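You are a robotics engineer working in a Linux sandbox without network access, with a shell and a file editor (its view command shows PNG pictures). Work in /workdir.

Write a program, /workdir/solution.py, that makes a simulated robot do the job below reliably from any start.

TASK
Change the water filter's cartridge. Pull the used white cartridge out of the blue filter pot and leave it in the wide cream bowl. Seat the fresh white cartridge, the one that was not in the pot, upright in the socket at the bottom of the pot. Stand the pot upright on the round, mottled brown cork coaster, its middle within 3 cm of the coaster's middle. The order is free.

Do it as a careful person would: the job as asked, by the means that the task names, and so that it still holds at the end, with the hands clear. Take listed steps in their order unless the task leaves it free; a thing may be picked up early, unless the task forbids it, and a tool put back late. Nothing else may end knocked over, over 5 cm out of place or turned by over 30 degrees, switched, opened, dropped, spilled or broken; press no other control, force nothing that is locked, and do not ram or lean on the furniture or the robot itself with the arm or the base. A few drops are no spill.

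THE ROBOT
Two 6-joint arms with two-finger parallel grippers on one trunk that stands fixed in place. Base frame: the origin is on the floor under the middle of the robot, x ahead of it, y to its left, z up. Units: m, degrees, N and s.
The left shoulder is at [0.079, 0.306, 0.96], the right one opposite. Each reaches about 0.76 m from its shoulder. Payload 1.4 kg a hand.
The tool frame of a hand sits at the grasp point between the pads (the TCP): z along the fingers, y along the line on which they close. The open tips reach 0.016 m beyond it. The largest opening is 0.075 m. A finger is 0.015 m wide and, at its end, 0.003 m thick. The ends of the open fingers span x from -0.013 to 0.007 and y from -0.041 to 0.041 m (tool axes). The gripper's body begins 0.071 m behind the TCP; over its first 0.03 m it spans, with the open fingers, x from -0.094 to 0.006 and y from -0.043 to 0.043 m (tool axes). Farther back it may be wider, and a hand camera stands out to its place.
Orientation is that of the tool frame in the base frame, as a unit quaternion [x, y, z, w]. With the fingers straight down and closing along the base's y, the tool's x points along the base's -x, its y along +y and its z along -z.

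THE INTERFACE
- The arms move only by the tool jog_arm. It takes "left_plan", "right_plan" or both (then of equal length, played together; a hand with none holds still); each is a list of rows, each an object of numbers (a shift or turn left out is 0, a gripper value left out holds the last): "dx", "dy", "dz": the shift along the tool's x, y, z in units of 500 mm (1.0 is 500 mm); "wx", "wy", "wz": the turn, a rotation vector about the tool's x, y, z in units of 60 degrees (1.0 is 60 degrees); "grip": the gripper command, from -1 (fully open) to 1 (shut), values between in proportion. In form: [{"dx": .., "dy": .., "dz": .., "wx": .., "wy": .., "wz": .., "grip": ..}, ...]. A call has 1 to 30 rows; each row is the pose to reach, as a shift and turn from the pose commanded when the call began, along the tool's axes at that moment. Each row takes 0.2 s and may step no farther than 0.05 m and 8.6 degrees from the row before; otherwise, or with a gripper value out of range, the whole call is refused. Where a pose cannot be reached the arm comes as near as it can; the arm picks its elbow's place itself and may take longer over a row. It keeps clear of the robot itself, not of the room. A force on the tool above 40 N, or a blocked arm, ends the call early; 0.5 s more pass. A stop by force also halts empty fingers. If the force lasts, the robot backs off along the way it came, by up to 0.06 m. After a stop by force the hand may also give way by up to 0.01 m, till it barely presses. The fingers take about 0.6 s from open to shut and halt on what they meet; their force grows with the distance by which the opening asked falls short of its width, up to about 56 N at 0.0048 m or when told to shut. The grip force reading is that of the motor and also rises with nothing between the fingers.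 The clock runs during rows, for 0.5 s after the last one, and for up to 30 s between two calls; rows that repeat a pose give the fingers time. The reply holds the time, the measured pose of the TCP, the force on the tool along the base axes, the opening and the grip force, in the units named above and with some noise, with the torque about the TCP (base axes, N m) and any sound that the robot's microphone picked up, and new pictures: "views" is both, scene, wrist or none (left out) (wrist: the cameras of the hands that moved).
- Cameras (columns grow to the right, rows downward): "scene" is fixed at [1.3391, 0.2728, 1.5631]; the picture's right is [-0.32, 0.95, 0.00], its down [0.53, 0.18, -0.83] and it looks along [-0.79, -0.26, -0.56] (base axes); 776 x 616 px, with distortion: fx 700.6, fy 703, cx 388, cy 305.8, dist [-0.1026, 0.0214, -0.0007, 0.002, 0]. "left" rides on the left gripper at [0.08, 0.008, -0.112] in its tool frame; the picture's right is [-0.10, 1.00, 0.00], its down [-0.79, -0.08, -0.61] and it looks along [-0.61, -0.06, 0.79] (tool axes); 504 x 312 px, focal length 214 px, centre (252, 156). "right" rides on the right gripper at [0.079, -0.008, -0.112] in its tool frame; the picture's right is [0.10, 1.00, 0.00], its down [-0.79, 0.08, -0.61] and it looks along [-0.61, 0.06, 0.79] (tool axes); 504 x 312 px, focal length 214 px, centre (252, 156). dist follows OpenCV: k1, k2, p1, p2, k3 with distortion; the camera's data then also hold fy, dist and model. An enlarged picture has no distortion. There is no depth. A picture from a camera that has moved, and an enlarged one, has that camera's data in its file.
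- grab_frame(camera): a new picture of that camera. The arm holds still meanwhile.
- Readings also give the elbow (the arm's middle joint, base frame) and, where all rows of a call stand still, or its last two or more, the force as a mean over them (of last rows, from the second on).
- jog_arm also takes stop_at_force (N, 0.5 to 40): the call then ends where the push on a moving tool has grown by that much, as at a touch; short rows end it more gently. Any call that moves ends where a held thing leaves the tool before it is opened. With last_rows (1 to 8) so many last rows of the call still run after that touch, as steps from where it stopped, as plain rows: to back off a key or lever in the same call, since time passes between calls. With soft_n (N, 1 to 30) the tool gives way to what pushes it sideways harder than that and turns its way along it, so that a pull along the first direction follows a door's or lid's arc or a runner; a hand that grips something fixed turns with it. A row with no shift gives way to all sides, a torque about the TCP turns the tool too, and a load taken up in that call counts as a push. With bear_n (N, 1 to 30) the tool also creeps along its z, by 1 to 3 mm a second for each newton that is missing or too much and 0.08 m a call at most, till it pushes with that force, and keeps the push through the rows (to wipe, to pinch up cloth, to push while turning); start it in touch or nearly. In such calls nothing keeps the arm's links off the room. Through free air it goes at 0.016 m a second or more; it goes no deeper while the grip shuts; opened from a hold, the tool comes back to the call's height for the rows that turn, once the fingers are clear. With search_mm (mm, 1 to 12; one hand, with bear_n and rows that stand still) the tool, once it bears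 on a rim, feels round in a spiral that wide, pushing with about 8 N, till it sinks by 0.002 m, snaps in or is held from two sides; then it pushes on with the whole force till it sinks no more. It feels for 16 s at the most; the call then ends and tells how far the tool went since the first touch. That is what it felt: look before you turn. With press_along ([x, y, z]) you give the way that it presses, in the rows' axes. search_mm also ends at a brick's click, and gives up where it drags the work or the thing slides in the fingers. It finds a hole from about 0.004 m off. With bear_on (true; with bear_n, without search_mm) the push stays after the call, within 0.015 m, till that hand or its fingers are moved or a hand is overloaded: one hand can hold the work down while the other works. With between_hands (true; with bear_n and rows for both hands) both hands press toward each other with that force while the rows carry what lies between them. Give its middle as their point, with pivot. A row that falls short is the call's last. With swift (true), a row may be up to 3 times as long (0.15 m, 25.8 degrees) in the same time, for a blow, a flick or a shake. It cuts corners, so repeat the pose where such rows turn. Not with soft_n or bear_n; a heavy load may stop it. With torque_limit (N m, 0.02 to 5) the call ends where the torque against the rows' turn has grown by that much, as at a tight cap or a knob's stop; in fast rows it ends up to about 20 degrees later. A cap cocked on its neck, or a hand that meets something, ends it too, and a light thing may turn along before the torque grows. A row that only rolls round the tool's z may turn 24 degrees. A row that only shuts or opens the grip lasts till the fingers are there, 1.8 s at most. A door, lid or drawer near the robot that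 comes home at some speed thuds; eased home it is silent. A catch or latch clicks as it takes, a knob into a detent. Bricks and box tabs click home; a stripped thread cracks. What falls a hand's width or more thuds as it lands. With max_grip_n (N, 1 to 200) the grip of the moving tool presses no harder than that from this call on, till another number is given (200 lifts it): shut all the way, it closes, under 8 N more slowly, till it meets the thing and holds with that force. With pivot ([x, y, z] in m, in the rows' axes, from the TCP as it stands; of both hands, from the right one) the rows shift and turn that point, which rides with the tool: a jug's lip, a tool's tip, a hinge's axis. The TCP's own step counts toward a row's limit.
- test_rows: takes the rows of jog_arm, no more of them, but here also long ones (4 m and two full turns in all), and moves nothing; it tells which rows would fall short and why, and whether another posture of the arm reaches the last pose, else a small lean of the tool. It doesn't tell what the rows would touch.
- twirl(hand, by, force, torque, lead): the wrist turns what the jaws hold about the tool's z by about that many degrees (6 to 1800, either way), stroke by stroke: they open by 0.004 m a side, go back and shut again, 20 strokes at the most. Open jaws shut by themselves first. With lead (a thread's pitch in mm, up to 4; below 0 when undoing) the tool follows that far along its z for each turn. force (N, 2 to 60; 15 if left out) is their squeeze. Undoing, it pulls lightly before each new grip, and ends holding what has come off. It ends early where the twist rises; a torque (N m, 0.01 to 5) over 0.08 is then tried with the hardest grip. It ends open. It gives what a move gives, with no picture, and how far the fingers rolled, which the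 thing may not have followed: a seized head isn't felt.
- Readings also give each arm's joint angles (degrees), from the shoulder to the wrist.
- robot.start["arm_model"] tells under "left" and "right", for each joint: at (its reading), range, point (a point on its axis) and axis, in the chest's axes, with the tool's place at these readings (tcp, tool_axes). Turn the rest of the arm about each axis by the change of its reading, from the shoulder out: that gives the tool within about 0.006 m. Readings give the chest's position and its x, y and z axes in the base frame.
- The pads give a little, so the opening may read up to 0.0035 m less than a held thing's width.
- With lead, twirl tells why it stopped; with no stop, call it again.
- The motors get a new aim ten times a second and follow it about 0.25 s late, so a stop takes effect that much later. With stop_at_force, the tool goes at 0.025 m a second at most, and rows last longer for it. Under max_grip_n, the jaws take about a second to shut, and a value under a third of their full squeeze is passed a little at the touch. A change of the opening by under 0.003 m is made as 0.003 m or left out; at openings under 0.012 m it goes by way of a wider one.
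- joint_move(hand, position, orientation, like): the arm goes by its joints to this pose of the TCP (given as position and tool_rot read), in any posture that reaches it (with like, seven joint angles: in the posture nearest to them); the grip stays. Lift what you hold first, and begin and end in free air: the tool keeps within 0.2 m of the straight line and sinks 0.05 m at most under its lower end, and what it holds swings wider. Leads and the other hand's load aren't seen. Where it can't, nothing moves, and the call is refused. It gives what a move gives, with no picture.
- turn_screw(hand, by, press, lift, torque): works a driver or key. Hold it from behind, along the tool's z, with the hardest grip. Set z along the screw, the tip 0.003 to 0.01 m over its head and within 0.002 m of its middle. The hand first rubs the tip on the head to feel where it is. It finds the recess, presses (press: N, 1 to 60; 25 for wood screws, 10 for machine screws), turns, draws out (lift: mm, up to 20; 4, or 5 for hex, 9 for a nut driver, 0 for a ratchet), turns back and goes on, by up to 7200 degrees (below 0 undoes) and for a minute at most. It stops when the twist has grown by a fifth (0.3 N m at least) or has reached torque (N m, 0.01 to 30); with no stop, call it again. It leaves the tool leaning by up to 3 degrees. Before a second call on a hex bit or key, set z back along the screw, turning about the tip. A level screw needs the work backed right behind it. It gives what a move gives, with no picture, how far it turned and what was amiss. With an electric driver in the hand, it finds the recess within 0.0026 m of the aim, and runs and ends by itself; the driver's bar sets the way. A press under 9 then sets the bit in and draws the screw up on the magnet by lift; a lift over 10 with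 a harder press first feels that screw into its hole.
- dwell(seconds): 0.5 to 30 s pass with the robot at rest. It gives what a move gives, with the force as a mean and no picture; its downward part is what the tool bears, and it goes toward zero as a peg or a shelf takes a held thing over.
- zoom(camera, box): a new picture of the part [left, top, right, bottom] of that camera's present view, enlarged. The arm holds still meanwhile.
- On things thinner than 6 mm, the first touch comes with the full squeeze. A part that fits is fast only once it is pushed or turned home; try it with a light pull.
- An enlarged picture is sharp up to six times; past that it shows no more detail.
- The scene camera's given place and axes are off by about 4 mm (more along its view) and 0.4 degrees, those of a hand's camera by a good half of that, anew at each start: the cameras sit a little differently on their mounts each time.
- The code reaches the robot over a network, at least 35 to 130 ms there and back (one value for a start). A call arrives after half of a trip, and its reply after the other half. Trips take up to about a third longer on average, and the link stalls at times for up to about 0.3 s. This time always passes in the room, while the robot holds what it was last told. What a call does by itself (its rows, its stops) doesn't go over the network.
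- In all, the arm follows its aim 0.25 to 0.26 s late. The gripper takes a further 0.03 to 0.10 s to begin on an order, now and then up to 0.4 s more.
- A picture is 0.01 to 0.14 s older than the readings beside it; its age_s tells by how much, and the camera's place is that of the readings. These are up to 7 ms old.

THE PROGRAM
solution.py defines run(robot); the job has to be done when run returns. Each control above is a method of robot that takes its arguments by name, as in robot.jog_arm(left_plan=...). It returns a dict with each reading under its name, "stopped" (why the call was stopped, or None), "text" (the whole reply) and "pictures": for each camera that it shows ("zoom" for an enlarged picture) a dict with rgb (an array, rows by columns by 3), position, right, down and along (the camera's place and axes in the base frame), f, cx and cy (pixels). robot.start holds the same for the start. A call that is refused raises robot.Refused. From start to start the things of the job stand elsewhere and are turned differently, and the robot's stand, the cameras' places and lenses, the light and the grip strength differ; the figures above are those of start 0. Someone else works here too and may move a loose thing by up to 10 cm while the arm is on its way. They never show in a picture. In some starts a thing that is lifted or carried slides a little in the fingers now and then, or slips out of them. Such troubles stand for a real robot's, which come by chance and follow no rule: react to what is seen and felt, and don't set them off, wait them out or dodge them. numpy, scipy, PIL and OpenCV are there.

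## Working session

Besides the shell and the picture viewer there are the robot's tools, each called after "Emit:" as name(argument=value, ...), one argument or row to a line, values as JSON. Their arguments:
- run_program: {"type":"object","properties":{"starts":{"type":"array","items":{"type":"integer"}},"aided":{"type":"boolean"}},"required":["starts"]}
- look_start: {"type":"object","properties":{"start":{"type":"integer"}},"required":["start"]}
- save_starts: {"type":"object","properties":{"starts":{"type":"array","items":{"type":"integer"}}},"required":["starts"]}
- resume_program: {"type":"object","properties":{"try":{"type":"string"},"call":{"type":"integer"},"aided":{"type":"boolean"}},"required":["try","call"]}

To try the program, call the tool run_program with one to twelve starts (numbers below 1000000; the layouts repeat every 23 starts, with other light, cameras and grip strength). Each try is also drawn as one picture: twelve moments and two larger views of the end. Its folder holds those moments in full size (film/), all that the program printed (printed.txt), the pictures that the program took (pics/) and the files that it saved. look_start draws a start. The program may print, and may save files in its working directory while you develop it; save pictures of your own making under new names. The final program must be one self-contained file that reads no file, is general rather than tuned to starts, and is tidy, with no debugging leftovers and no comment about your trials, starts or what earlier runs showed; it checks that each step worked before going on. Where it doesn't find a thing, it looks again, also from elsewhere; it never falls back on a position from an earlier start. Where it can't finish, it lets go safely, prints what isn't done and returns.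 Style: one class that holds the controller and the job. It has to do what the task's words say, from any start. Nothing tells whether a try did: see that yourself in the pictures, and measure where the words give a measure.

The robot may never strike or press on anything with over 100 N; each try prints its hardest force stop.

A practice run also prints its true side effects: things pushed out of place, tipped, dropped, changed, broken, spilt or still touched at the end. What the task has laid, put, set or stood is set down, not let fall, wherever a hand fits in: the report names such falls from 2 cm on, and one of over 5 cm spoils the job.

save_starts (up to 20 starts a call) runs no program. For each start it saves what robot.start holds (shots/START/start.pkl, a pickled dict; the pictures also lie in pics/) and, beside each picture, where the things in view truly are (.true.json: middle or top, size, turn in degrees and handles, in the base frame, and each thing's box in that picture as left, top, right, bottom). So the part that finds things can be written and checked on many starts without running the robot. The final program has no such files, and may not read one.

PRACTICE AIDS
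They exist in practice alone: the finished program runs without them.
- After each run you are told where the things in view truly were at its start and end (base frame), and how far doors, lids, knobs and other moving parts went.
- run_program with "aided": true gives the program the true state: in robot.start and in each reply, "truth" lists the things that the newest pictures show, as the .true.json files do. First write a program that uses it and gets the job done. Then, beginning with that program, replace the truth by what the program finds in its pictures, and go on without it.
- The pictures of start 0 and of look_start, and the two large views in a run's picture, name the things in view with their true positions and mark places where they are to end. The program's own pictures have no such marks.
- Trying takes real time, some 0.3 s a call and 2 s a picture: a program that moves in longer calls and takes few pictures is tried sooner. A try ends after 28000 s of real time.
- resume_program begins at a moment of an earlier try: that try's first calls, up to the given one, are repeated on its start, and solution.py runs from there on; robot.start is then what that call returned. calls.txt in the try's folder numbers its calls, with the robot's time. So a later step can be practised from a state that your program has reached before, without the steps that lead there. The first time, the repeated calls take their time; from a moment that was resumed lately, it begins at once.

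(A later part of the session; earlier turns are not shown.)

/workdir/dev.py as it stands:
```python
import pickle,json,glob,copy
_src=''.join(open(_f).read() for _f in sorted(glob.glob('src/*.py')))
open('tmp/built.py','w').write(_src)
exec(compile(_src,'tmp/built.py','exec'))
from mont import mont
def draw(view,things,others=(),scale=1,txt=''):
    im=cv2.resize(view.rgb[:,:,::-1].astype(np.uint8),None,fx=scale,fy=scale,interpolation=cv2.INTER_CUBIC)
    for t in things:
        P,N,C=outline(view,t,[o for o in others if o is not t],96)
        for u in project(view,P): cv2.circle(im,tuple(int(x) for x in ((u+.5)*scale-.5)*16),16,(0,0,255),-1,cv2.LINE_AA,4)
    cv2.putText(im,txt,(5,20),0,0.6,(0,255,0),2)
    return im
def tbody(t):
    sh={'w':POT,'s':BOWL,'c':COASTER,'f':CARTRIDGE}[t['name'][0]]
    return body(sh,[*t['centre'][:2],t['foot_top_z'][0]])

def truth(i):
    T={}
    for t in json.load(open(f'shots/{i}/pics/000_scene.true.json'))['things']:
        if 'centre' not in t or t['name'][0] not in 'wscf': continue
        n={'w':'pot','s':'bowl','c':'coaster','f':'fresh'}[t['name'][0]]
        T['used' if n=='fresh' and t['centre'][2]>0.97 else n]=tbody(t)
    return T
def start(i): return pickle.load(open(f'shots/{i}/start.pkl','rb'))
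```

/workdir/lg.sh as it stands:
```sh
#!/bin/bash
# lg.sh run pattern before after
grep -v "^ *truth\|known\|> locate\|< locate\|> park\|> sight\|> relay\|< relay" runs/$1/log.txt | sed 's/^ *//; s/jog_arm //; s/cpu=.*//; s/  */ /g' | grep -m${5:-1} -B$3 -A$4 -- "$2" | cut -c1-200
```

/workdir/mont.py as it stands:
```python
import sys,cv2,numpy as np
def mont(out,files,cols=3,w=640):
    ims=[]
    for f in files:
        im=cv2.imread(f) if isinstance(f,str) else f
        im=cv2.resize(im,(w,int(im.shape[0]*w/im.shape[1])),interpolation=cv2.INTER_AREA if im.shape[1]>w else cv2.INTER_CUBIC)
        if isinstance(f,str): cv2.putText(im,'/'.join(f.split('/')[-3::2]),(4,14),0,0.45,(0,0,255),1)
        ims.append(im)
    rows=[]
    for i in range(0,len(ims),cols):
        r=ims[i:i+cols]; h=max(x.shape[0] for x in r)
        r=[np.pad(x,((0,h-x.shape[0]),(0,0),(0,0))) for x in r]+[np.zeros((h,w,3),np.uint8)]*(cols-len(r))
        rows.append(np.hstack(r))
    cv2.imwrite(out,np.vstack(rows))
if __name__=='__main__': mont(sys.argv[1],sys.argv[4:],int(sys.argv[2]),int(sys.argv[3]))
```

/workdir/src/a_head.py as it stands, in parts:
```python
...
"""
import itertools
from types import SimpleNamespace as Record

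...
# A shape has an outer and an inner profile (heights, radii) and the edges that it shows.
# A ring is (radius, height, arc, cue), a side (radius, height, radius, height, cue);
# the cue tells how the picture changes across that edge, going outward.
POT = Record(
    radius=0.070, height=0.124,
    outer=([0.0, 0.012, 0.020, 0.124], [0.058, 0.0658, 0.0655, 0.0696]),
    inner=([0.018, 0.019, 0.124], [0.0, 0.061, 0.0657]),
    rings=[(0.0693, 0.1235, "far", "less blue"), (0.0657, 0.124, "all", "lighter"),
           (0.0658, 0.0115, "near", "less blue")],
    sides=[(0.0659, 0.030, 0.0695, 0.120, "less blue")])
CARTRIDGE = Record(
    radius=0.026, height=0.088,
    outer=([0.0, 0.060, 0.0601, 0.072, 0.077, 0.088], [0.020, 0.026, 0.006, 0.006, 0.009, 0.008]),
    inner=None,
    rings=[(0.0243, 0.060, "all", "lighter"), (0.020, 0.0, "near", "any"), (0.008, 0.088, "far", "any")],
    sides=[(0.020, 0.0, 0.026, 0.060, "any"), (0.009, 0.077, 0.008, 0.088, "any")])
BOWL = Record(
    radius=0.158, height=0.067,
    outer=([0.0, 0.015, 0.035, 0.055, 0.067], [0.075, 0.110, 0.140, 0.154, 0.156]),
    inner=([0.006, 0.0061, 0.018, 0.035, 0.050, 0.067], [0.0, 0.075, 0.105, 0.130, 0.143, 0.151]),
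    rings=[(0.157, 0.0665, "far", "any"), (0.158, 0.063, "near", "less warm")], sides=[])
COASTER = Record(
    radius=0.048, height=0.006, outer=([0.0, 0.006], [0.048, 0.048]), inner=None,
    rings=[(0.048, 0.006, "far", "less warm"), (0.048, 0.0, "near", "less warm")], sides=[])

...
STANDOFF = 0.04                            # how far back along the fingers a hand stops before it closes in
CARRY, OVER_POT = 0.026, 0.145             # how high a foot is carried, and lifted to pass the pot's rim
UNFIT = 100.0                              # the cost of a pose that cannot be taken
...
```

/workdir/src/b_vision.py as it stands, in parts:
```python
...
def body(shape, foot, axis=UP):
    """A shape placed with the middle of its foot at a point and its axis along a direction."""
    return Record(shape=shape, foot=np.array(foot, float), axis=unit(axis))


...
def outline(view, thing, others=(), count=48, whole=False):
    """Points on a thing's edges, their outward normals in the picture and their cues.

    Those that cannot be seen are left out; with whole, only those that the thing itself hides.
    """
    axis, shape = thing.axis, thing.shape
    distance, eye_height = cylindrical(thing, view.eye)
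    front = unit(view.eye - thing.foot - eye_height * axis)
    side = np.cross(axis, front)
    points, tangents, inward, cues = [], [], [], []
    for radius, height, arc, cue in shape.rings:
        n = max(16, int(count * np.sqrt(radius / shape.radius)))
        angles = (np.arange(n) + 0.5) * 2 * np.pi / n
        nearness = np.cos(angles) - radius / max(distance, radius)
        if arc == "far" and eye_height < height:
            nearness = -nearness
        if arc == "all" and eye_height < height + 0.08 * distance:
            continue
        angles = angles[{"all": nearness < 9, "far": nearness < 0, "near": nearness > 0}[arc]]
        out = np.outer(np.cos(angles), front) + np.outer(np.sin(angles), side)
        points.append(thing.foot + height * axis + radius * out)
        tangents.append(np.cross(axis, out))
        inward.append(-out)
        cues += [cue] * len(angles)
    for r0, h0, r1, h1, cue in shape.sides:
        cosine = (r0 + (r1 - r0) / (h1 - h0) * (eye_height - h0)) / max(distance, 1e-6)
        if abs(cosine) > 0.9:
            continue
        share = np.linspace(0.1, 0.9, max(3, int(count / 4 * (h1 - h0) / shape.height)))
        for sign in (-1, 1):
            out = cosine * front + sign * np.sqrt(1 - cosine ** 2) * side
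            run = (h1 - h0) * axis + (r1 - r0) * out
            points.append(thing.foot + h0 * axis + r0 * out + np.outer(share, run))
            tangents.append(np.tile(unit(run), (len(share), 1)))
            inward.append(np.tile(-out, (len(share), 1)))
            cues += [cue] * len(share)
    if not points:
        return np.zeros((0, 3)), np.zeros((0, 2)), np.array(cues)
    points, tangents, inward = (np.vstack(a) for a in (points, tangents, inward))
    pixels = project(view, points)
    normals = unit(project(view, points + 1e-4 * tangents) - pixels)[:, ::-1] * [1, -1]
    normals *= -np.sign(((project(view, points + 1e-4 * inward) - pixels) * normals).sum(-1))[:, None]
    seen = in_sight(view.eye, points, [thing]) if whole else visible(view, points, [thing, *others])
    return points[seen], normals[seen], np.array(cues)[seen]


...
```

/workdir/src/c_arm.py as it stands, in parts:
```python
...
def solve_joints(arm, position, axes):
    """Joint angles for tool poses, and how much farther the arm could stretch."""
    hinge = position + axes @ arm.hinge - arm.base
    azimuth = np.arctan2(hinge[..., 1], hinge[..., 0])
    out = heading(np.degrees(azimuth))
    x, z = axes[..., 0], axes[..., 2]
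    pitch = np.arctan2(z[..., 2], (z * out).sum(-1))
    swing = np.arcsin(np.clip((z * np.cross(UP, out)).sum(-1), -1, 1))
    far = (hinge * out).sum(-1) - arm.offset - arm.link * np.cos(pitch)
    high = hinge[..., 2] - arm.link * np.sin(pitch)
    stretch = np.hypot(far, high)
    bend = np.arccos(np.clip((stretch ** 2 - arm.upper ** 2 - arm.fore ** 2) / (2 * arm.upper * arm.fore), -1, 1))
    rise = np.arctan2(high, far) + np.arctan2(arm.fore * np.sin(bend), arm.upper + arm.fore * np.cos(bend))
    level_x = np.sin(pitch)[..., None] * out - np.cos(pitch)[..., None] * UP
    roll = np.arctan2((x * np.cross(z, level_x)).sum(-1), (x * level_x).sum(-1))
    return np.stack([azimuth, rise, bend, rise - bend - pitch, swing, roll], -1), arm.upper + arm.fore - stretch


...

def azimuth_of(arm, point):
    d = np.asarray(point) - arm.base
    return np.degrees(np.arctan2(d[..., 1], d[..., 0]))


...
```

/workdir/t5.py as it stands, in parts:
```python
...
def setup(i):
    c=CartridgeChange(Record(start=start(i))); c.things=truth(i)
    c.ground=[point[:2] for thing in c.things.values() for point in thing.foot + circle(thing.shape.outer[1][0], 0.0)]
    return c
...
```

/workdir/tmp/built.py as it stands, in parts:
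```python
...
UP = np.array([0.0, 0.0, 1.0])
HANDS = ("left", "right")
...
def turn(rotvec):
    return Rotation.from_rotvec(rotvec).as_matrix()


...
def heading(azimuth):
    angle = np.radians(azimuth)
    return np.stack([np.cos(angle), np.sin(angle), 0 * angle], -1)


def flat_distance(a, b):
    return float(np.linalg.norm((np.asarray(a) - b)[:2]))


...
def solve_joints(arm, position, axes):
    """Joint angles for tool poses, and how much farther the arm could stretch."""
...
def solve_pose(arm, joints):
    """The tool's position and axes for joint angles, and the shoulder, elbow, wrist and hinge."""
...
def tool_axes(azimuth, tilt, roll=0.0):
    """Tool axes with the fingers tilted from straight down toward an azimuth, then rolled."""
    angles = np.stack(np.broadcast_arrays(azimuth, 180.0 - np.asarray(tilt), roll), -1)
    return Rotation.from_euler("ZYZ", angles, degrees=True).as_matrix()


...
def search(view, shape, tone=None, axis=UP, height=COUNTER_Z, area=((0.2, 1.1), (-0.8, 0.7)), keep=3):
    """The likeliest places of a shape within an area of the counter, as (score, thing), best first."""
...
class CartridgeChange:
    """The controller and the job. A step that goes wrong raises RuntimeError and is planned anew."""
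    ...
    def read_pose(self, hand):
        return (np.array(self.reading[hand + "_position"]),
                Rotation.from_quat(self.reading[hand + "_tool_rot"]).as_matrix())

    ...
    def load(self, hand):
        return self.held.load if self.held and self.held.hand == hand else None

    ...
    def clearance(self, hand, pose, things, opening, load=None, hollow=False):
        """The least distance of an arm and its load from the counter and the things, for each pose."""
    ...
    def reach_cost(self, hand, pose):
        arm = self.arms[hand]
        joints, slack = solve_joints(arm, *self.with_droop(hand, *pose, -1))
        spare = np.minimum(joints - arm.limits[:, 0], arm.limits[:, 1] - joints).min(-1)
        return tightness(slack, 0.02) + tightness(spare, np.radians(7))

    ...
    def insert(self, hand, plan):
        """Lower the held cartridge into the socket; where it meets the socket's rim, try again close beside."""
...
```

```bash
cd /workdir; ./lg.sh 012_start15 "out of reach" 25 6; cat t5.py; grep "truth" runs/012_start15/log.txt | head -6
```

```text
#84 left n=3 t=100.6 p=[0.7257, 0.1535, 1.0181] F=[-1.7, 0.6, 0.2] w=0.0162 g=58.0 
#85 left n=3 t=101.7 p=[0.7307, 0.1527, 1.0184] F=[7.4, -1.8, 3.5] w=0.0162 g=58.1 
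< lower 0.0031 
> release left
#86 left n=5 t=103.3 p=[0.7299, 0.1523, 1.0186] F=[-1.8, 0.5, -0.1] w=0.0162 g=57.9 
#87 left n=3 t=104.6 p=[0.7293, 0.1521, 1.0206] F=[-7.6, 2.1, -1.6] w=0.0403 g=0.1 
#88 left n=8 t=106.7 p=[0.6832, 0.1628, 1.0319] F=[4.4, -0.7, -0.4] w=0.0403 g=0.0 
> recover
> travel left ([0.3046 0.414 1.13 ] z=[ 0.5826 0.2717 -0.766 ])
#89 left n=19 t=111.1 p=[0.307, 0.4133, 1.1342] F=[0.4, -0.2, -1.3] w=0.0403 g=0.2 
> survey
fit[26] pot d=[-2.5356 -4.0943 -0.0093] lean=0.6 sup=0.92 n=222
fit[27] bowl d=[-0.0987 0.0672 -0.806 ] lean=0.3 sup=0.88 n=95
fit[28] coaster d=[0. 0. 0.] lean=0.0 sup=0.00 n=0
fit[29] coaster d=[-0.2616 8.6393 0.0008] lean=0.1 sup=0.18 n=96
fit[30] used d=[-0.001 -0.0022 -0.2938] lean=0.6 sup=0.94 n=197
< survey [] 
> seat_fresh
> plan_relay fresh plan_socket 100.0000
< plan_relay <[ 0.53 -0.1 0.914] [0. 0. 1.]> 
> pick fresh <lambda>
> travel right ([ 0.6683 -0.2093 1.1067] z=[ 0.8068 0.413 -0.4225])
#96 right n=17 t=118.8 p=[0.6666, -0.2119, 1.0973] F=[-10.2, -2.2, -4.1] w=0.0403 g=0.0 
fit[31] used d=[ 4.0042 1.1426 -4.8464] lean=1.1 sup=0.92 n=136
< sight view drop=-14.0 twist=[-1.101 -4.4782 0. ] thing=<[ 0.818 -0.138 0.914] [0. 0. 1.]> 
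! pick: RuntimeError('the fresh cartridge is out of reach')
! relay: RuntimeError('the fresh cartridge is out of reach')
! seat_fresh: RuntimeError('the fresh cartridge is out of reach')
> recover
> travel right ([ 0.3046 -0.4142 1.13 ] z=[ 0.5826 -0.2717 -0.766 ])
#98 right n=17 t=123.0 p=[0.3061, -0.4146, 1.1118] F=[0.0, 0.8, -2.7] w=0.0403 g=0.1 
> survey
from dev import *
import sys,time
def desc(c,pl):
    if pl.cost>=UNFIT: return 'UNFIT'
    p,R=pl.pose; az=azimuth_of(c.arms[pl.hand],p); zaz=np.degrees(np.arctan2(R[1,2],R[0,2]))
    return '%s %.2f r%.2f t%.0f sw%.0f ro%.0f o%.0f'%(pl.hand[0],pl.cost,flat_distance(p,c.arms[pl.hand].base),angle_between(R[:,2],-UP),zaz-az,np.degrees(np.arcsin(R[2,1])),pl.opening*1000)
def setup(i):
    c=CartridgeChange(Record(start=start(i))); c.things=truth(i)
    c.ground=[point[:2] for thing in c.things.values() for point in thing.foot + circle(thing.shape.outer[1][0], 0.0)]
    return c
if __name__=='__main__':
  for i in map(int,sys.argv[1:]):
    c=setup(i); t0=time.time()
    o=f'{i:2d} pot '+desc(c,c.plan_pick('pot',c.putting(c.pot_target())))
    o+=' | used now %.2f'%min(99,c.plan_pick('used',c.plan_bowl).cost)
    c.place('pot',c.pot_target())
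    pl=c.plan_pick('used',c.plan_bowl); o+=' later '+desc(c,pl)
    if pl.cost<UNFIT:
        b=c.plan_bowl(pl.hand,'used',as_gripped(c.things['used'],*pl.pose)); o+=' rho%.3f lean%d'%(flat_distance(b.foot,c.things['bowl'].foot),angle_between(b.frame[:,2],UP))
    c.things['used']=body(CARTRIDGE,c.things['bowl'].foot+.01*UP)
    pl=c.plan_pick('fresh',c.plan_socket); o+=' | fresh '+desc(c,pl)
    if pl.cost>1.4:
        sp=c.plan_relay('fresh',c.plan_socket,pl.cost)
        if sp is not None:
            o+=' via '+str(sp.foot[:2].round(2))+desc(c,c.plan_pick('fresh',c.putting(sp))); c.things['fresh']=sp; o+=' then '+desc(c,c.plan_pick('fresh',c.plan_socket))
    print(o,'%.0fs'%(time.time()-t0),flush=True)
   truth filter cartridge [0.531, -0.1, 0.978] [0.934, 1.022] {'tilt': 0}
   truth stoneware fruit bowl [0.807, 0.139, 0.948] [0.914, 0.981] {'tilt': 0}
   truth filter cartridge' [0.808, -0.14, 0.958] [0.914, 1.002] {'tilt': 0}
   truth water filter pot [0.531, -0.1, 0.976] [0.914, 1.038] {'tilt': 0}
   truth cork coaster [0.502, 0.089, 0.917] [0.914, 0.92] {'tilt': 0}
   truth filter cartridge [0.531, -0.1, 0.978] [0.934, 1.022] {'tilt': 0}
```

```bash
cd /workdir; cat > tmp/a.py <<'E'
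import sys; sys.path.insert(0,'/workdir')
from t5 import *
c=setup(15)
arm=c.arms['right']
print(np.degrees(arm.limits).round(0)); print(vars(arm))
c.droop['right']=Record(drop=0,twist=np.zeros(3))
for tilt in range(60,101,5):
    r=np.arange(0.6,0.85,0.001)
    p=arm.base*[1,1,0]+r[:,None]*heading(10.)+0.996*UP
    ax=tool_axes(10.+0*r,tilt)
    j,sl=solve_joints(arm,p,ax)
    k=np.where(sl>0)[0][-1]
    print(tilt,r[k].round(3),np.degrees(j[k]).round(0),c.clearance('right',(p[k],ax[k]),[],0.04).round(4))
for i in range(23):
    c=setup(i); f=c.things['fresh'].foot
    print(i,f.round(3),[round(flat_distance(f,a.base),3) for a in c.arms.values()], 'pot',[round(flat_distance(c.things['pot'].foot,a.base),3) for a in c.arms.values()],'bowl',[round(flat_distance(c.things['bowl'].foot,a.base),3) for a in c.arms.values()])
E
python3 tmp/a.py
```

```text
[[-148.  173.]
 [ -28.  178.]
 [ -12.  161.]
 [ -74.  102.]
 [ -88.   88.]
 [-118.  118.]]
{'base': array([ 0.0599, -0.3001,  0.9601]), 'offset': 0.020000249998437525, 'upper': np.float64(0.2640351113015086), 'fore': np.float64(0.2522710843517346), 'link': np.float64(0.0740076360842667), 'hinge': array([-4.40244138e-02,  1.40363255e-05, -1.66228258e-01]), 'camera': array([[ 0.10190494, -0.02112105, -0.12539927],
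       [ 0.08853934, -0.01983004, -0.10797245],
       [ 0.08456751, -0.01935742, -0.13882696],
       [ 0.07120191, -0.01806641, -0.12140014],
       [ 0.10408993,  0.00077011, -0.12534521],
       [ 0.09072433,  0.00206112, -0.10791839],
       [ 0.08675249,  0.00253374, -0.13877291],
       [ 0.0733869 ,  0.00382475, -0.12134609]]), 'limits': array([[-2.58293041,  3.01957649],
       [-0.48885432,  3.10652394],
       [-0.20508343,  2.81433617],
       [-1.29593935,  1.77584014],
       [-1.53592787,  1.53585161],
       [-2.05935284,  2.05962419]])}
60 0.684 [10. 24.  5. 50. -0.  0.] 0.0263
65 0.704 [10. 21.  1. 45. -0.  0.] 0.0236
70 0.721 [10. 21.  6. 35. -0.  0.] 0.0239
75 0.737 [10. 18.  5. 28. -0.  0.] 0.0129
80 0.75 [10. 17.  7. 20. -0.  0.] 0.0003
85 0.761 [10. 14.  7. 13. -0.  0.] -0.0118
90 0.77 [10. 11.  4.  7. -0. -0.] -0.0231
95 0.776 [10.  8.  2.  0. -0. -0.] -0.0336
100 0.779 [10.  6.  3. -7. -0. -0.] -0.0433
0 [ 0.729 -0.25   0.914] [0.866, 0.671] pot [0.589, 0.515] bowl [0.757, 0.823]
1 [ 0.608 -0.036  0.914] [0.643, 0.608] pot [0.483, 0.483] bowl [0.707, 0.898]
2 [ 0.545 -0.11   0.914] [0.635, 0.521] pot [0.507, 0.444] bowl [0.669, 0.86]
3 [ 0.701 -0.158  0.914] [0.788, 0.657] pot [0.599, 0.509] bowl [0.709, 0.867]
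4 [0.754 0.01  0.914] [0.752, 0.76] pot [0.69, 0.639] bowl [0.665, 0.913]
5 [ 0.721 -0.069  0.914] [0.757, 0.7] pot [0.531, 0.486] bowl [0.633, 0.865]
6 [ 0.715 -0.159  0.914] [0.8, 0.67] pot [0.593, 0.541] bowl [0.713, 0.909]
7 [ 0.658 -0.204  0.914] [0.782, 0.606] pot [0.51, 0.447] bowl [0.723, 0.861]
8 [ 0.717 -0.016  0.914] [0.729, 0.716] pot [0.519, 0.584] bowl [0.749, 0.911]
9 [ 0.642 -0.223  0.914] [0.782, 0.587] pot [0.541, 0.558] bowl [0.745, 0.897]
10 [ 0.68  -0.551  0.914] [1.053, 0.669] pot [0.855, 0.438] bowl [0.898, 0.698]
11 [ 0.667 -0.217  0.914] [0.797, 0.613] pot [0.645, 0.55] bowl [0.692, 0.855]
12 [ 0.599 -0.042  0.914] [0.638, 0.598] pot [0.481, 0.481] bowl [0.687, 0.883]
13 [ 0.659 -0.17   0.914] [0.761, 0.613] pot [0.627, 0.627] bowl [0.859, 1.022]
14 [ 0.684 -0.257  0.914] [0.837, 0.626] pot [0.674, 0.462] bowl [0.712, 0.772]
15 [ 0.808 -0.14   0.914] [0.868, 0.765] pot [0.618, 0.512] bowl [0.764, 0.867]
16 [ 0.681 -0.095  0.914] [0.736, 0.654] pot [0.533, 0.566] bowl [0.758, 0.97]
17 [ 0.71  -0.138  0.914] [0.784, 0.67] pot [0.508, 0.445] bowl [0.594, 0.777]
18 [ 0.641 -0.005  0.914] [0.656, 0.652] pot [0.529, 0.571] bowl [0.658, 0.901]
19 [ 0.708 -0.335  0.914] [0.907, 0.649] pot [0.704, 0.411] bowl [0.761, 0.782]
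20 [ 0.686 -0.143  0.914] [0.767, 0.645] pot [0.514, 0.452] bowl [0.733, 0.807]
21 [ 0.646 -0.078  0.914] [0.697, 0.627] pot [0.517, 0.587] bowl [0.723, 0.919]
22 [ 0.602 -0.108  0.914] [0.678, 0.575] pot [0.519, 0.584] bowl [0.746, 0.916]
```

```bash
cd /workdir; grep "< sight view" runs/012_start15/log.txt | sed 's/^ *//' | cut -c1-150; python3 mont.py tmp/m.png 3 520 runs/012_start15/fit_031.jpg runs/012_start15/fit_030.jpg runs/012_start15/fit_03{6,7,8,9}.jpg
```

```text
< sight view drop=-12.2 twist=[-1.4933 -3.5556  0.    ] thing=<[ 0.5325 -0.1033  0.914 ] [0. 0. 1.]> cpu=0.1
< sight view drop=-12.4 twist=[-1.4702 -3.4513  0.    ] thing=<[ 0.5367 -0.1052  0.914 ] [0. 0. 1.]> cpu=0.1
< sight view drop=6.8 twist=[1.179 2.497 0.   ] thing=<[0.4925 0.0865 0.92  ] [0. 0. 1.]> cpu=0.1
< sight view drop=8.5 twist=[1.0934 1.7045 0.    ] thing=<[0.4939 0.0881 0.92  ] [0. 0. 1.]> cpu=0.1
< sight view drop=-14.0 twist=[-1.101  -4.4782  0.    ] thing=<[ 0.818 -0.138  0.914] [0. 0. 1.]> cpu=0.1
```

View /workdir/tmp/m.png

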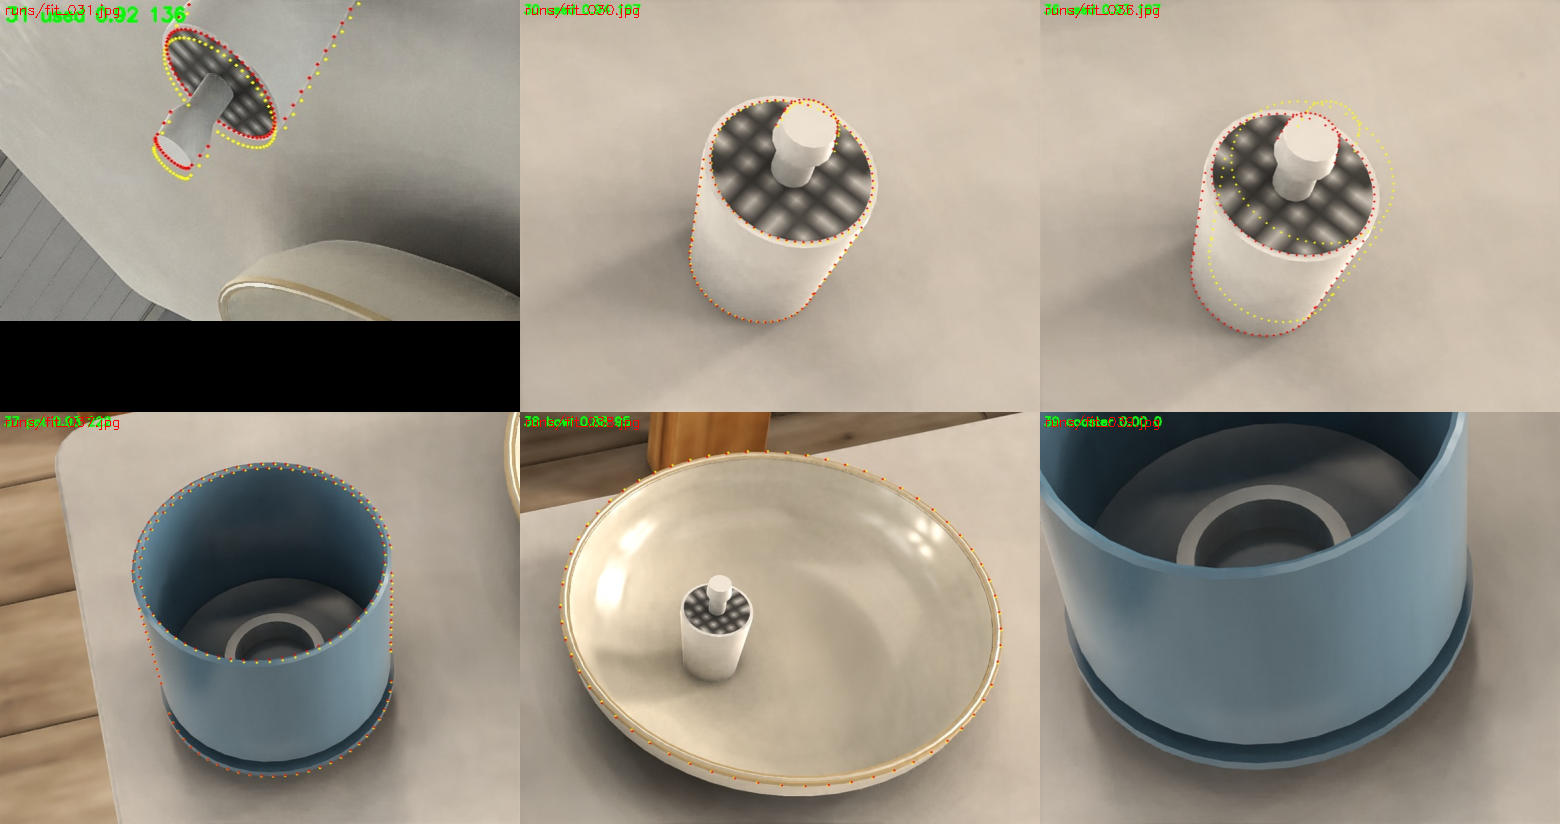

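```bash
cd /workdir; cat > tmp/a.py <<'E'
import sys; sys.path.insert(0,'/workdir')
from dev import *
import re
st,calls=pickle.load(open('runs/012_start13/calls.pkl','rb'))
c=CartridgeChange(Record(start=st))
aims=dict(c.aims)
n=0
for name,k,r in calls:
    n+=1
    if name!='jog_arm': continue
    for h in HANDS:
        if h+'_plan' not in k: continue
        p,R=aims[h]
        rows=k[h+'_plan']
        P=np.array([p+R@np.array([x.get(a,0) for a in('dx','dy','dz')])*.5 for x in rows]); A=np.array([R@turn(np.radians([x.get(a,0)*60 for a in('wx','wy','wz')])) for x in rows])
        j,sl=solve_joints(c.arms[h],P,A)
        key=[x for x in r if 'reach' in x]
        c.reading=r
        if key:
            i=int(re.search(r'row (\d+)',r[key[0]]).group(1))-1
            aims[h]=solve_pose(c.arms[h],j[i])[:2]
            print(n,'row',i+1,'slack',(sl[max(0,i-2):i+1]*1000).round(1),re.search('short by.*',r[key[0]]).group(0),'lead',((aims[h][0]-c.read_pose(h)[0])*1000).round(0),np.round(r[h+'_joint angles'][3]))
        else:
            aims[h]=P[-1],A[-1]
            if sl.min()<0.003: print(n,'ok',sl.min().round(4),'lead',((aims[h][0]-c.read_pose(h)[0])*1000).round(0))
    if n>90: break
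E
python3 tmp/a.py; grep -n "fit\[" runs/012_start4/log.txt | grep pot | sed 's/  */ /g' | head -30
```

```text
66 row 5 slack [ 3.6  0.  -4.1] short by 0.013 m and 1.0 degrees) lead [14.  3.  3.] 20.0
67 row 1 slack [-4.] short by 0.005 m and 1.0 degrees) lead [6. 3. 6.] 20.0
68 row 1 slack [-4.2] short by 0.005 m and 1.0 degrees) lead [2. 2. 7.] 17.0
69 row 1 slack [-4.5] short by 0.006 m and 1.0 degrees) lead [-6.  2. 11.] 18.0
70 row 2 slack [-2.5 -3.3] short by 0.003 m and 0.0 degrees) lead [-8.  1. 15.] 21.0
71 row 2 slack [-3.1 -4.4] short by 0.003 m and 0.0 degrees) lead [-9.  1.  8.] 18.0
72 row 2 slack [-3.2 -4.6] short by 0.003 m and 0.0 degrees) lead [-15.   0.  17.] 20.0
73 row 1 slack [-3.3] short by 0.004 m and 0.0 degrees) lead [-17.   1.  18.] 22.0
74 ok -0.0048 lead [-16.  -0.   9.]
75 ok -0.0 lead [-15.  -1.   6.]
76 row 1 slack [-3.2] short by 0.004 m and 0.0 degrees) lead [-19.  -1.  11.] 21.0
77 row 3 slack [ 0.3 -1.1 -4.5] short by 0.005 m and 0.0 degrees) lead [-24.  -1.  15.] 19.0
78 row 2 slack [-3.8 -7.1] short by 0.006 m and 0.0 degrees) lead [-28.  -1.  18.] 20.0
79 row 2 slack [-3.  -5.9] short by 0.006 m and 0.0 degrees) lead [-28.  -1.  19.] 20.0
80 ok -0.0011 lead [-28.  -1.  21.]
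81 ok 0.0008 lead [-28.  -2.  14.]
82 row 1 slack [-13.7] short by 0.034 m and 4.0 degrees) lead [-68.  -4.  28.] 23.0
83 ok -0.0 lead [-68.  -5.  36.]
84 ok -0.0125 lead [-65.  -3.  23.]
85 ok -0.0096 lead [-68.   1.  52.]
92 ok -0.0138 lead [-61.  -1.  38.]
3: fit[1] pot d=[-0.8586 0.2514 2.1093] lean=1.0 sup=0.75 n=220
36: fit[5] pot d=[0.0997 0.0746 2.0775] lean=1.0 sup=0.77 n=220
66: fit[9] pot d=[-1.9277 5.7943 -1.7482] lean=3.5 sup=0.87 n=161
69: fit[10] pot d=[-4.7457 5.9516 2.3709] lean=0.9 sup=0.83 n=220
73: fit[11] pot d=[-3.4778 -2.6248 1.3634] lean=1.4 sup=0.64 n=178
85: fit[12] pot d=[-8.4545 -6.3095 -1.262 ] lean=5.4 sup=0.79 n=28
99: fit[15] pot d=[2.2511 0.915 4.5771] lean=0.3 sup=0.86 n=28
128: fit[16] pot d=[-4.5172 0.3123 2.6441] lean=0.7 sup=0.59 n=222
129: fit[17] pot d=[-3.0488 1.4214 1.1372] lean=1.5 sup=0.52 n=222
130: fit[18] pot d=[-0.0028 -3.4782 -0.0226] lean=1.0 sup=0.30 n=189
131: fit[19] pot d=[ 2.5363 -4.3481 -0.0772] lean=1.3 sup=0.27 n=220
132: fit[20] pot d=[-0.7325 -3.4906 -0.1959] lean=1.0 sup=0.20 n=207
166: fit[28] pot d=[-4.6856 0.4095 2.4997] lean=0.8 sup=0.58 n=222
167: fit[29] pot d=[-3.2517 1.1249 1.0566] lean=1.5 sup=0.55 n=222
168: fit[30] pot d=[ 0.1603 1.8246 -0.1327] lean=1.5 sup=0.29 n=189
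169: fit[31] pot d=[ 2.9544 0.2613 -0.0803] lean=1.1 sup=0.27 n=220
170: fit[32] pot d=[-0.1492 -4.6208 0.0229] lean=1.3 sup=0.26 n=207
```

```bash
cd /workdir; python3 mont.py tmp/m.png 2 700 runs/012_start4/fit_016.jpg runs/012_start4/fit_005.jpg
```

```text
(no output)
```

View /workdir/tmp/m.png

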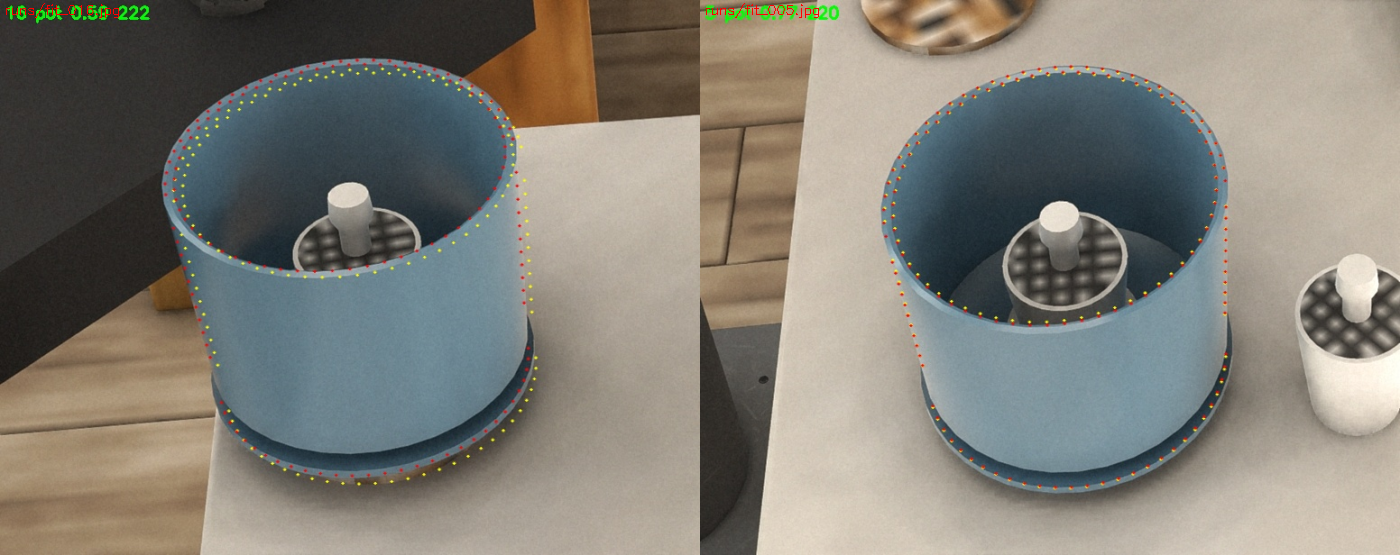

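```bash
cd /workdir; grep -h -B1 "slipped" runs/012_*/log.txt | grep "#" | sed 's/^ *//' | cut -c1-330; ls runs/012_start19/pics | tail -30; ./lg.sh 012_start19 "slipped" 8 30
```

```text
#32 jog_arm left n=14 t=36.9 p=[0.3813, 0.0391, 1.0868] F=[-0.2, -0.3, 0.8] w=0.0 g=41.9 stopped in row 7 (left hand): the held thing left the tool; the commanded pose is now the measured one
#103 jog_arm right n=25 t=142.0 p=[0.6661, -0.2997, 1.0865] F=[-1.6, -0.6, -1.3] w=0.0 g=38.5 stopped in row 4 (right hand): the held thing left the tool; the commanded pose is now the measured one
#118 jog_arm left n=20 t=146.2 p=[0.5086, -0.0228, 1.1487] F=[-0.9, 0.3, -0.3] w=0.0 g=45.0 stopped in row 7 (left hand): the held thing left the tool; the commanded pose is now the measured one heard: thud
#159 jog_arm left n=23 t=198.7 p=[0.4765, -0.0448, 1.1355] F=[-7.7, 5.7, -7.8] w=0.0 g=44.0 stopped in row 7 (left hand): the held thing left the tool; the commanded pose is now the measured one
#217 jog_arm right n=30 t=286.0 p=[0.5321, -0.0994, 1.0427] F=[-0.2, -0.4, -0.9] w=0.0 g=45.4 stopped in row 18 (right hand): the held thing left the tool; the commanded pose is now the measured one
#31 jog_arm left n=16 t=35.7 p=[0.5238, 0.1546, 1.096] F=[-0.8, 0.6, -0.1] w=0.0 g=41.8 stopped in row 6 (left hand): the held thing left the tool; the commanded pose is now the measured one
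135_zoom.json
135_zoom.png
136_zoom.json
136_zoom.png
137_zoom.json
137_zoom.png
140_zoom.json
140_zoom.png
141_zoom.json
141_zoom.png
142_zoom.json
142_zoom.png
143_scene.json
143_scene.png
144_zoom.json
144_zoom.png
145_zoom.json
145_zoom.png
146_scene.json
146_scene.png
147_zoom.json
147_zoom.png
149_zoom.json
149_zoom.png
150_zoom.json
150_zoom.png
151_zoom.json
151_zoom.png
152_zoom.json
152_zoom.png
< pick right load=<[0.0706 0. 0.0458] [-0.8255 -0. -0.5644]> knob=[ 2.8621 0. -0.5157] world=<[ 0.7009 -0.3342 0.9127] [0.009 0.0011 1. ]> 
> lift right
#100 right n=7 t=137.8 p=[0.693, -0.3342, 1.0148] F=[0.5, 0.2, -2.7] w=0.0165 g=49.7 
#101 right n=6 t=139.7 p=[0.6924, -0.3334, 1.0305] F=[3.7, -0.3, -1.9] w=0.0165 g=51.2 
fit[35] used d=[ 2.6709 -1.8327 1.5166] lean=1.9 sup=0.91 n=136
< sight_load None load=<[ 0.0677 -0.0017 0.0471] [-0.8211 0.0333 -0.5698]> knob=[0.3831 1.0153 0.3732] world=<[ 0.6905 -0.3353 0.9338] [0.0241 0.0351 0.9991]> 
> travel right ([ 0.3492 -0.1522 1.1225] z=[ 0.6217 0.3436 -0.7039]) 0.0250
#103 right n=25 t=142.0 p=[0.6661, -0.2997, 1.0865] F=[-1.6, -0.6, -1.3] w=0.0 g=38.5 stopped in row 4 (right hand): the held thing left the tool; the commanded pose is now the measured one
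! travel: RuntimeError('the fresh cartridge slipped out of the fingers')
! seat_fresh: RuntimeError('the fresh cartridge slipped out of the fingers')
> recover
> travel right ([ 0.1299 -0.5609 1.13 ] z=[ 0.1664 -0.6209 -0.766 ])
#104 right n=23 t=147.3 p=[0.1303, -0.5621, 1.1433] F=[0.6, 0.5, -2.6] w=0.0 g=38.9 
> survey
fit[36] pot d=[-0.0539 0.007 1.0383] lean=0.2 sup=0.82 n=220
fit[37] bowl d=[-0.1295 0.034 -0.2837] lean=0.5 sup=0.97 n=95
fit[38] coaster d=[0. 0. 0.] lean=0.0 sup=0.00 n=0
fit[39] coaster d=[3.4075 3.4927 0.0198] lean=0.1 sup=0.22 n=96
fit[40] coaster d=[-0.1711 -6.1454 0.0078] lean=0.0 sup=0.20 n=96
fit[41] used d=[1.3062 3.0849 2.7795] lean=4.1 sup=0.34 n=106
fit[42] used d=[-2.8393 -0.4702 2.9058] lean=4.4 sup=0.42 n=106
fit[43] used d=[ 13.4829 1.2351 -12.3859] lean=16.8 sup=0.40 n=106
fit[44] used d=[-3.3768 1.09 -1.8135] lean=2.4 sup=0.50 n=106
fit[45] used d=[ 1.3326 -9.1774 -2.237 ] lean=3.9 sup=0.18 n=193
< survey ['fresh'] 
> travel left ([0.2336 0.5067 1.13 ] z=[ 0.4132 0.4924 -0.766 ])
#117 left n=7 t=161.4 p=[0.2347, 0.5076, 1.1339] F=[1.9, 0.7, 3.4] w=0.0749 g=0.0 
> travel right ([ 0.0131 -0.566 1.13 ] z=[-0.1116 -0.633 -0.766 ])
#118 right n=7 t=163.5 p=[0.0135, -0.5686, 1.1454] F=[-0.9, -2.1, 3.4] w=0.0 g=39.0 
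> survey
fit[46] pot d=[0.1324 0.1449 0.9343] lean=0.3 sup=0.82 n=220
fit[47] bowl d=[-0.0149 0.0438 -0.3151] lean=0.5 sup=0.97 n=95
fit[48] coaster d=[0. 0. 0.] lean=0.0 sup=0.00 n=0
fit[49] coaster d=[3.0128 2.5385 0.029 ] lean=0.1 sup=0.23 n=96
fit[50] coaster d=[-0.4785 -5.9765 -0.0058] lean=0.1 sup=0.19 n=96
fit[51] used d=[-9.1398 0.8431 5.3525] lean=7.0 sup=0.44 n=106
fit[52] used d=[-2.3711 -0.7403 3.8932] lean=5.6 sup=0.37 n=106
fit[53] used d=[ 14.2867 1.0553 -13.156 ] lean=17.9 sup=0.38 n=106
fit[54] used d=[-3.3484 1.0912 -1.8075] lean=2.4 sup=0.49 n=106
```

```bash
cd /workdir; cp -r src tmp/src_012; python3 - <<'E'
import re
def sub(f,a,b,n=1):
    s=open(f).read(); assert s.count(a)>=1,(f,a); open(f,'w').write(s.replace(a,b) if n==0 else s.replace(a,b,n))
f='src/a_head.py'
sub(f,'''# A ring is (radius, height, arc, cue), a side (radius, height, radius, height, cue);
# the cue tells how the picture changes across that edge, going outward.''','''# A ring is (radius, height, arc seen from above, arc seen from below, cue), a side is
# (radius, height, radius, height, cue); the cue tells how the picture changes across that edge, going outward.''')
sub(f,'''    rings=[(0.0693, 0.1235, "far", "less blue"), (0.0657, 0.124, "all", "lighter"),
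           (0.0658, 0.0115, "near", "less blue")],''','''    rings=[(0.0693, 0.1235, "far", "near", "less blue"), (0.0657, 0.124, "all", "none", "lighter"),
           (0.0658, 0.0115, "near", "near", "less blue")],''')
sub(f,'''    rings=[(0.0243, 0.060, "all", "lighter"), (0.020, 0.0, "near", "any"), (0.008, 0.088, "far", "any")],''',
'''    rings=[(0.0243, 0.060, "all", "none", "lighter"), (0.026, 0.060, "none", "near", "any"),
           (0.020, 0.0, "near", "all", "any"), (0.008, 0.088, "far", "near", "any")],''')
sub(f,'''[(0.157, 0.0665, "far", "any"), (0.158, 0.063, "near", "less warm")]''','''[(0.157, 0.0665, "far", "near", "any"), (0.158, 0.063, "near", "none", "less warm")]''')
sub(f,'''[(0.048, 0.006, "far", "less warm"), (0.048, 0.0, "near", "less warm")]''','''[(0.048, 0.006, "far", "none", "less warm"), (0.048, 0.0, "near", "none", "less warm")]''')
sub(f,'import itertools\n','import itertools\n')
sub(f,'CARRY, OVER_POT = 0.026, 0.145 ','CARRY, OVER_POT = 0.028, 0.145 ')
f='src/b_vision.py'
sub(f,'''    for radius, height, arc, cue in shape.rings:
''','''    for radius, height, from_above, from_below, cue in shape.rings:
''')
sub(f,'''        if arc == "far" and eye_height < height:
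            nearness = -nearness
        if arc == "all" and eye_height < height + 0.08 * distance:
            continue
        angles = angles[{"all": nearness < 9, "far": nearness < 0, "near": nearness > 0}[arc]]
''','''        arc = from_above if eye_height > height + 0.06 * distance else from_below
        angles = angles[(arc == "all") | (arc == np.where(nearness > 0, "near", "far"))]
''')
sub(f,'''    if not points:
        return np.zeros((0, 3)), np.zeros((0, 2)), np.array(cues)
''','')
f='src/c_arm.py'
sub(f,'''    bend = np.arccos(np.clip((stretch ** 2 - arm.upper ** 2 - arm.fore ** 2) / (2 * arm.upper * arm.fore), -1, 1))''',
'''    bend = np.arccos(np.clip((stretch ** 2 - arm.upper ** 2 - arm.fore ** 2) / (2 * arm.upper * arm.fore), -1, 0.995))''')
sub(f,'''def azimuth_of(arm, point):''','''def within_reach(arm, position, axes):
    """The nearest tool poses that the arm can take."""
    return solve_pose(arm, np.clip(solve_joints(arm, position, axes)[0], *(arm.limits + [0.01, -0.01]).T))[:2]


def azimuth_of(arm, point):''')
E
cat > tmp/a.py <<'E'
import sys; sys.path.insert(0,'/workdir')
from t5 import *
c=setup(15); arm=c.arms['right']
rng=np.random.default_rng(0)
p=arm.base+rng.uniform([.2,-.3,0],[.6,.3,.2],(2000,3)); ax=tool_axes(rng.uniform(-40,40,2000),rng.uniform(20,90,2000),rng.uniform(-50,50,2000))
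j,sl=solve_joints(arm,p,ax); q=within_reach(arm,p,ax); ok=c.reach_cost('right',(p,ax))<0.9
print(ok.sum(),np.abs(q[0]-p)[ok].max(),np.abs(q[1]-ax)[ok].max())
v=c.scene
for s in (POT,CARTRIDGE,BOWL,COASTER):
    print([len(x) for x in outline(v,body(s,[.6,0,.914]))], [len(x) for x in outline(v,body(s,[.6,0,.914],[-1,0,0]))])
E
python3 tmp/a.py
```

```text
1564 0.0006475040670168575 2.3314683517128287e-15
[109, 109, 109] [60, 60, 60]
[100, 100, 100] [98, 98, 98]
[47, 47, 47] [47, 47, 47]
[48, 48, 48] [48, 48, 48]
```

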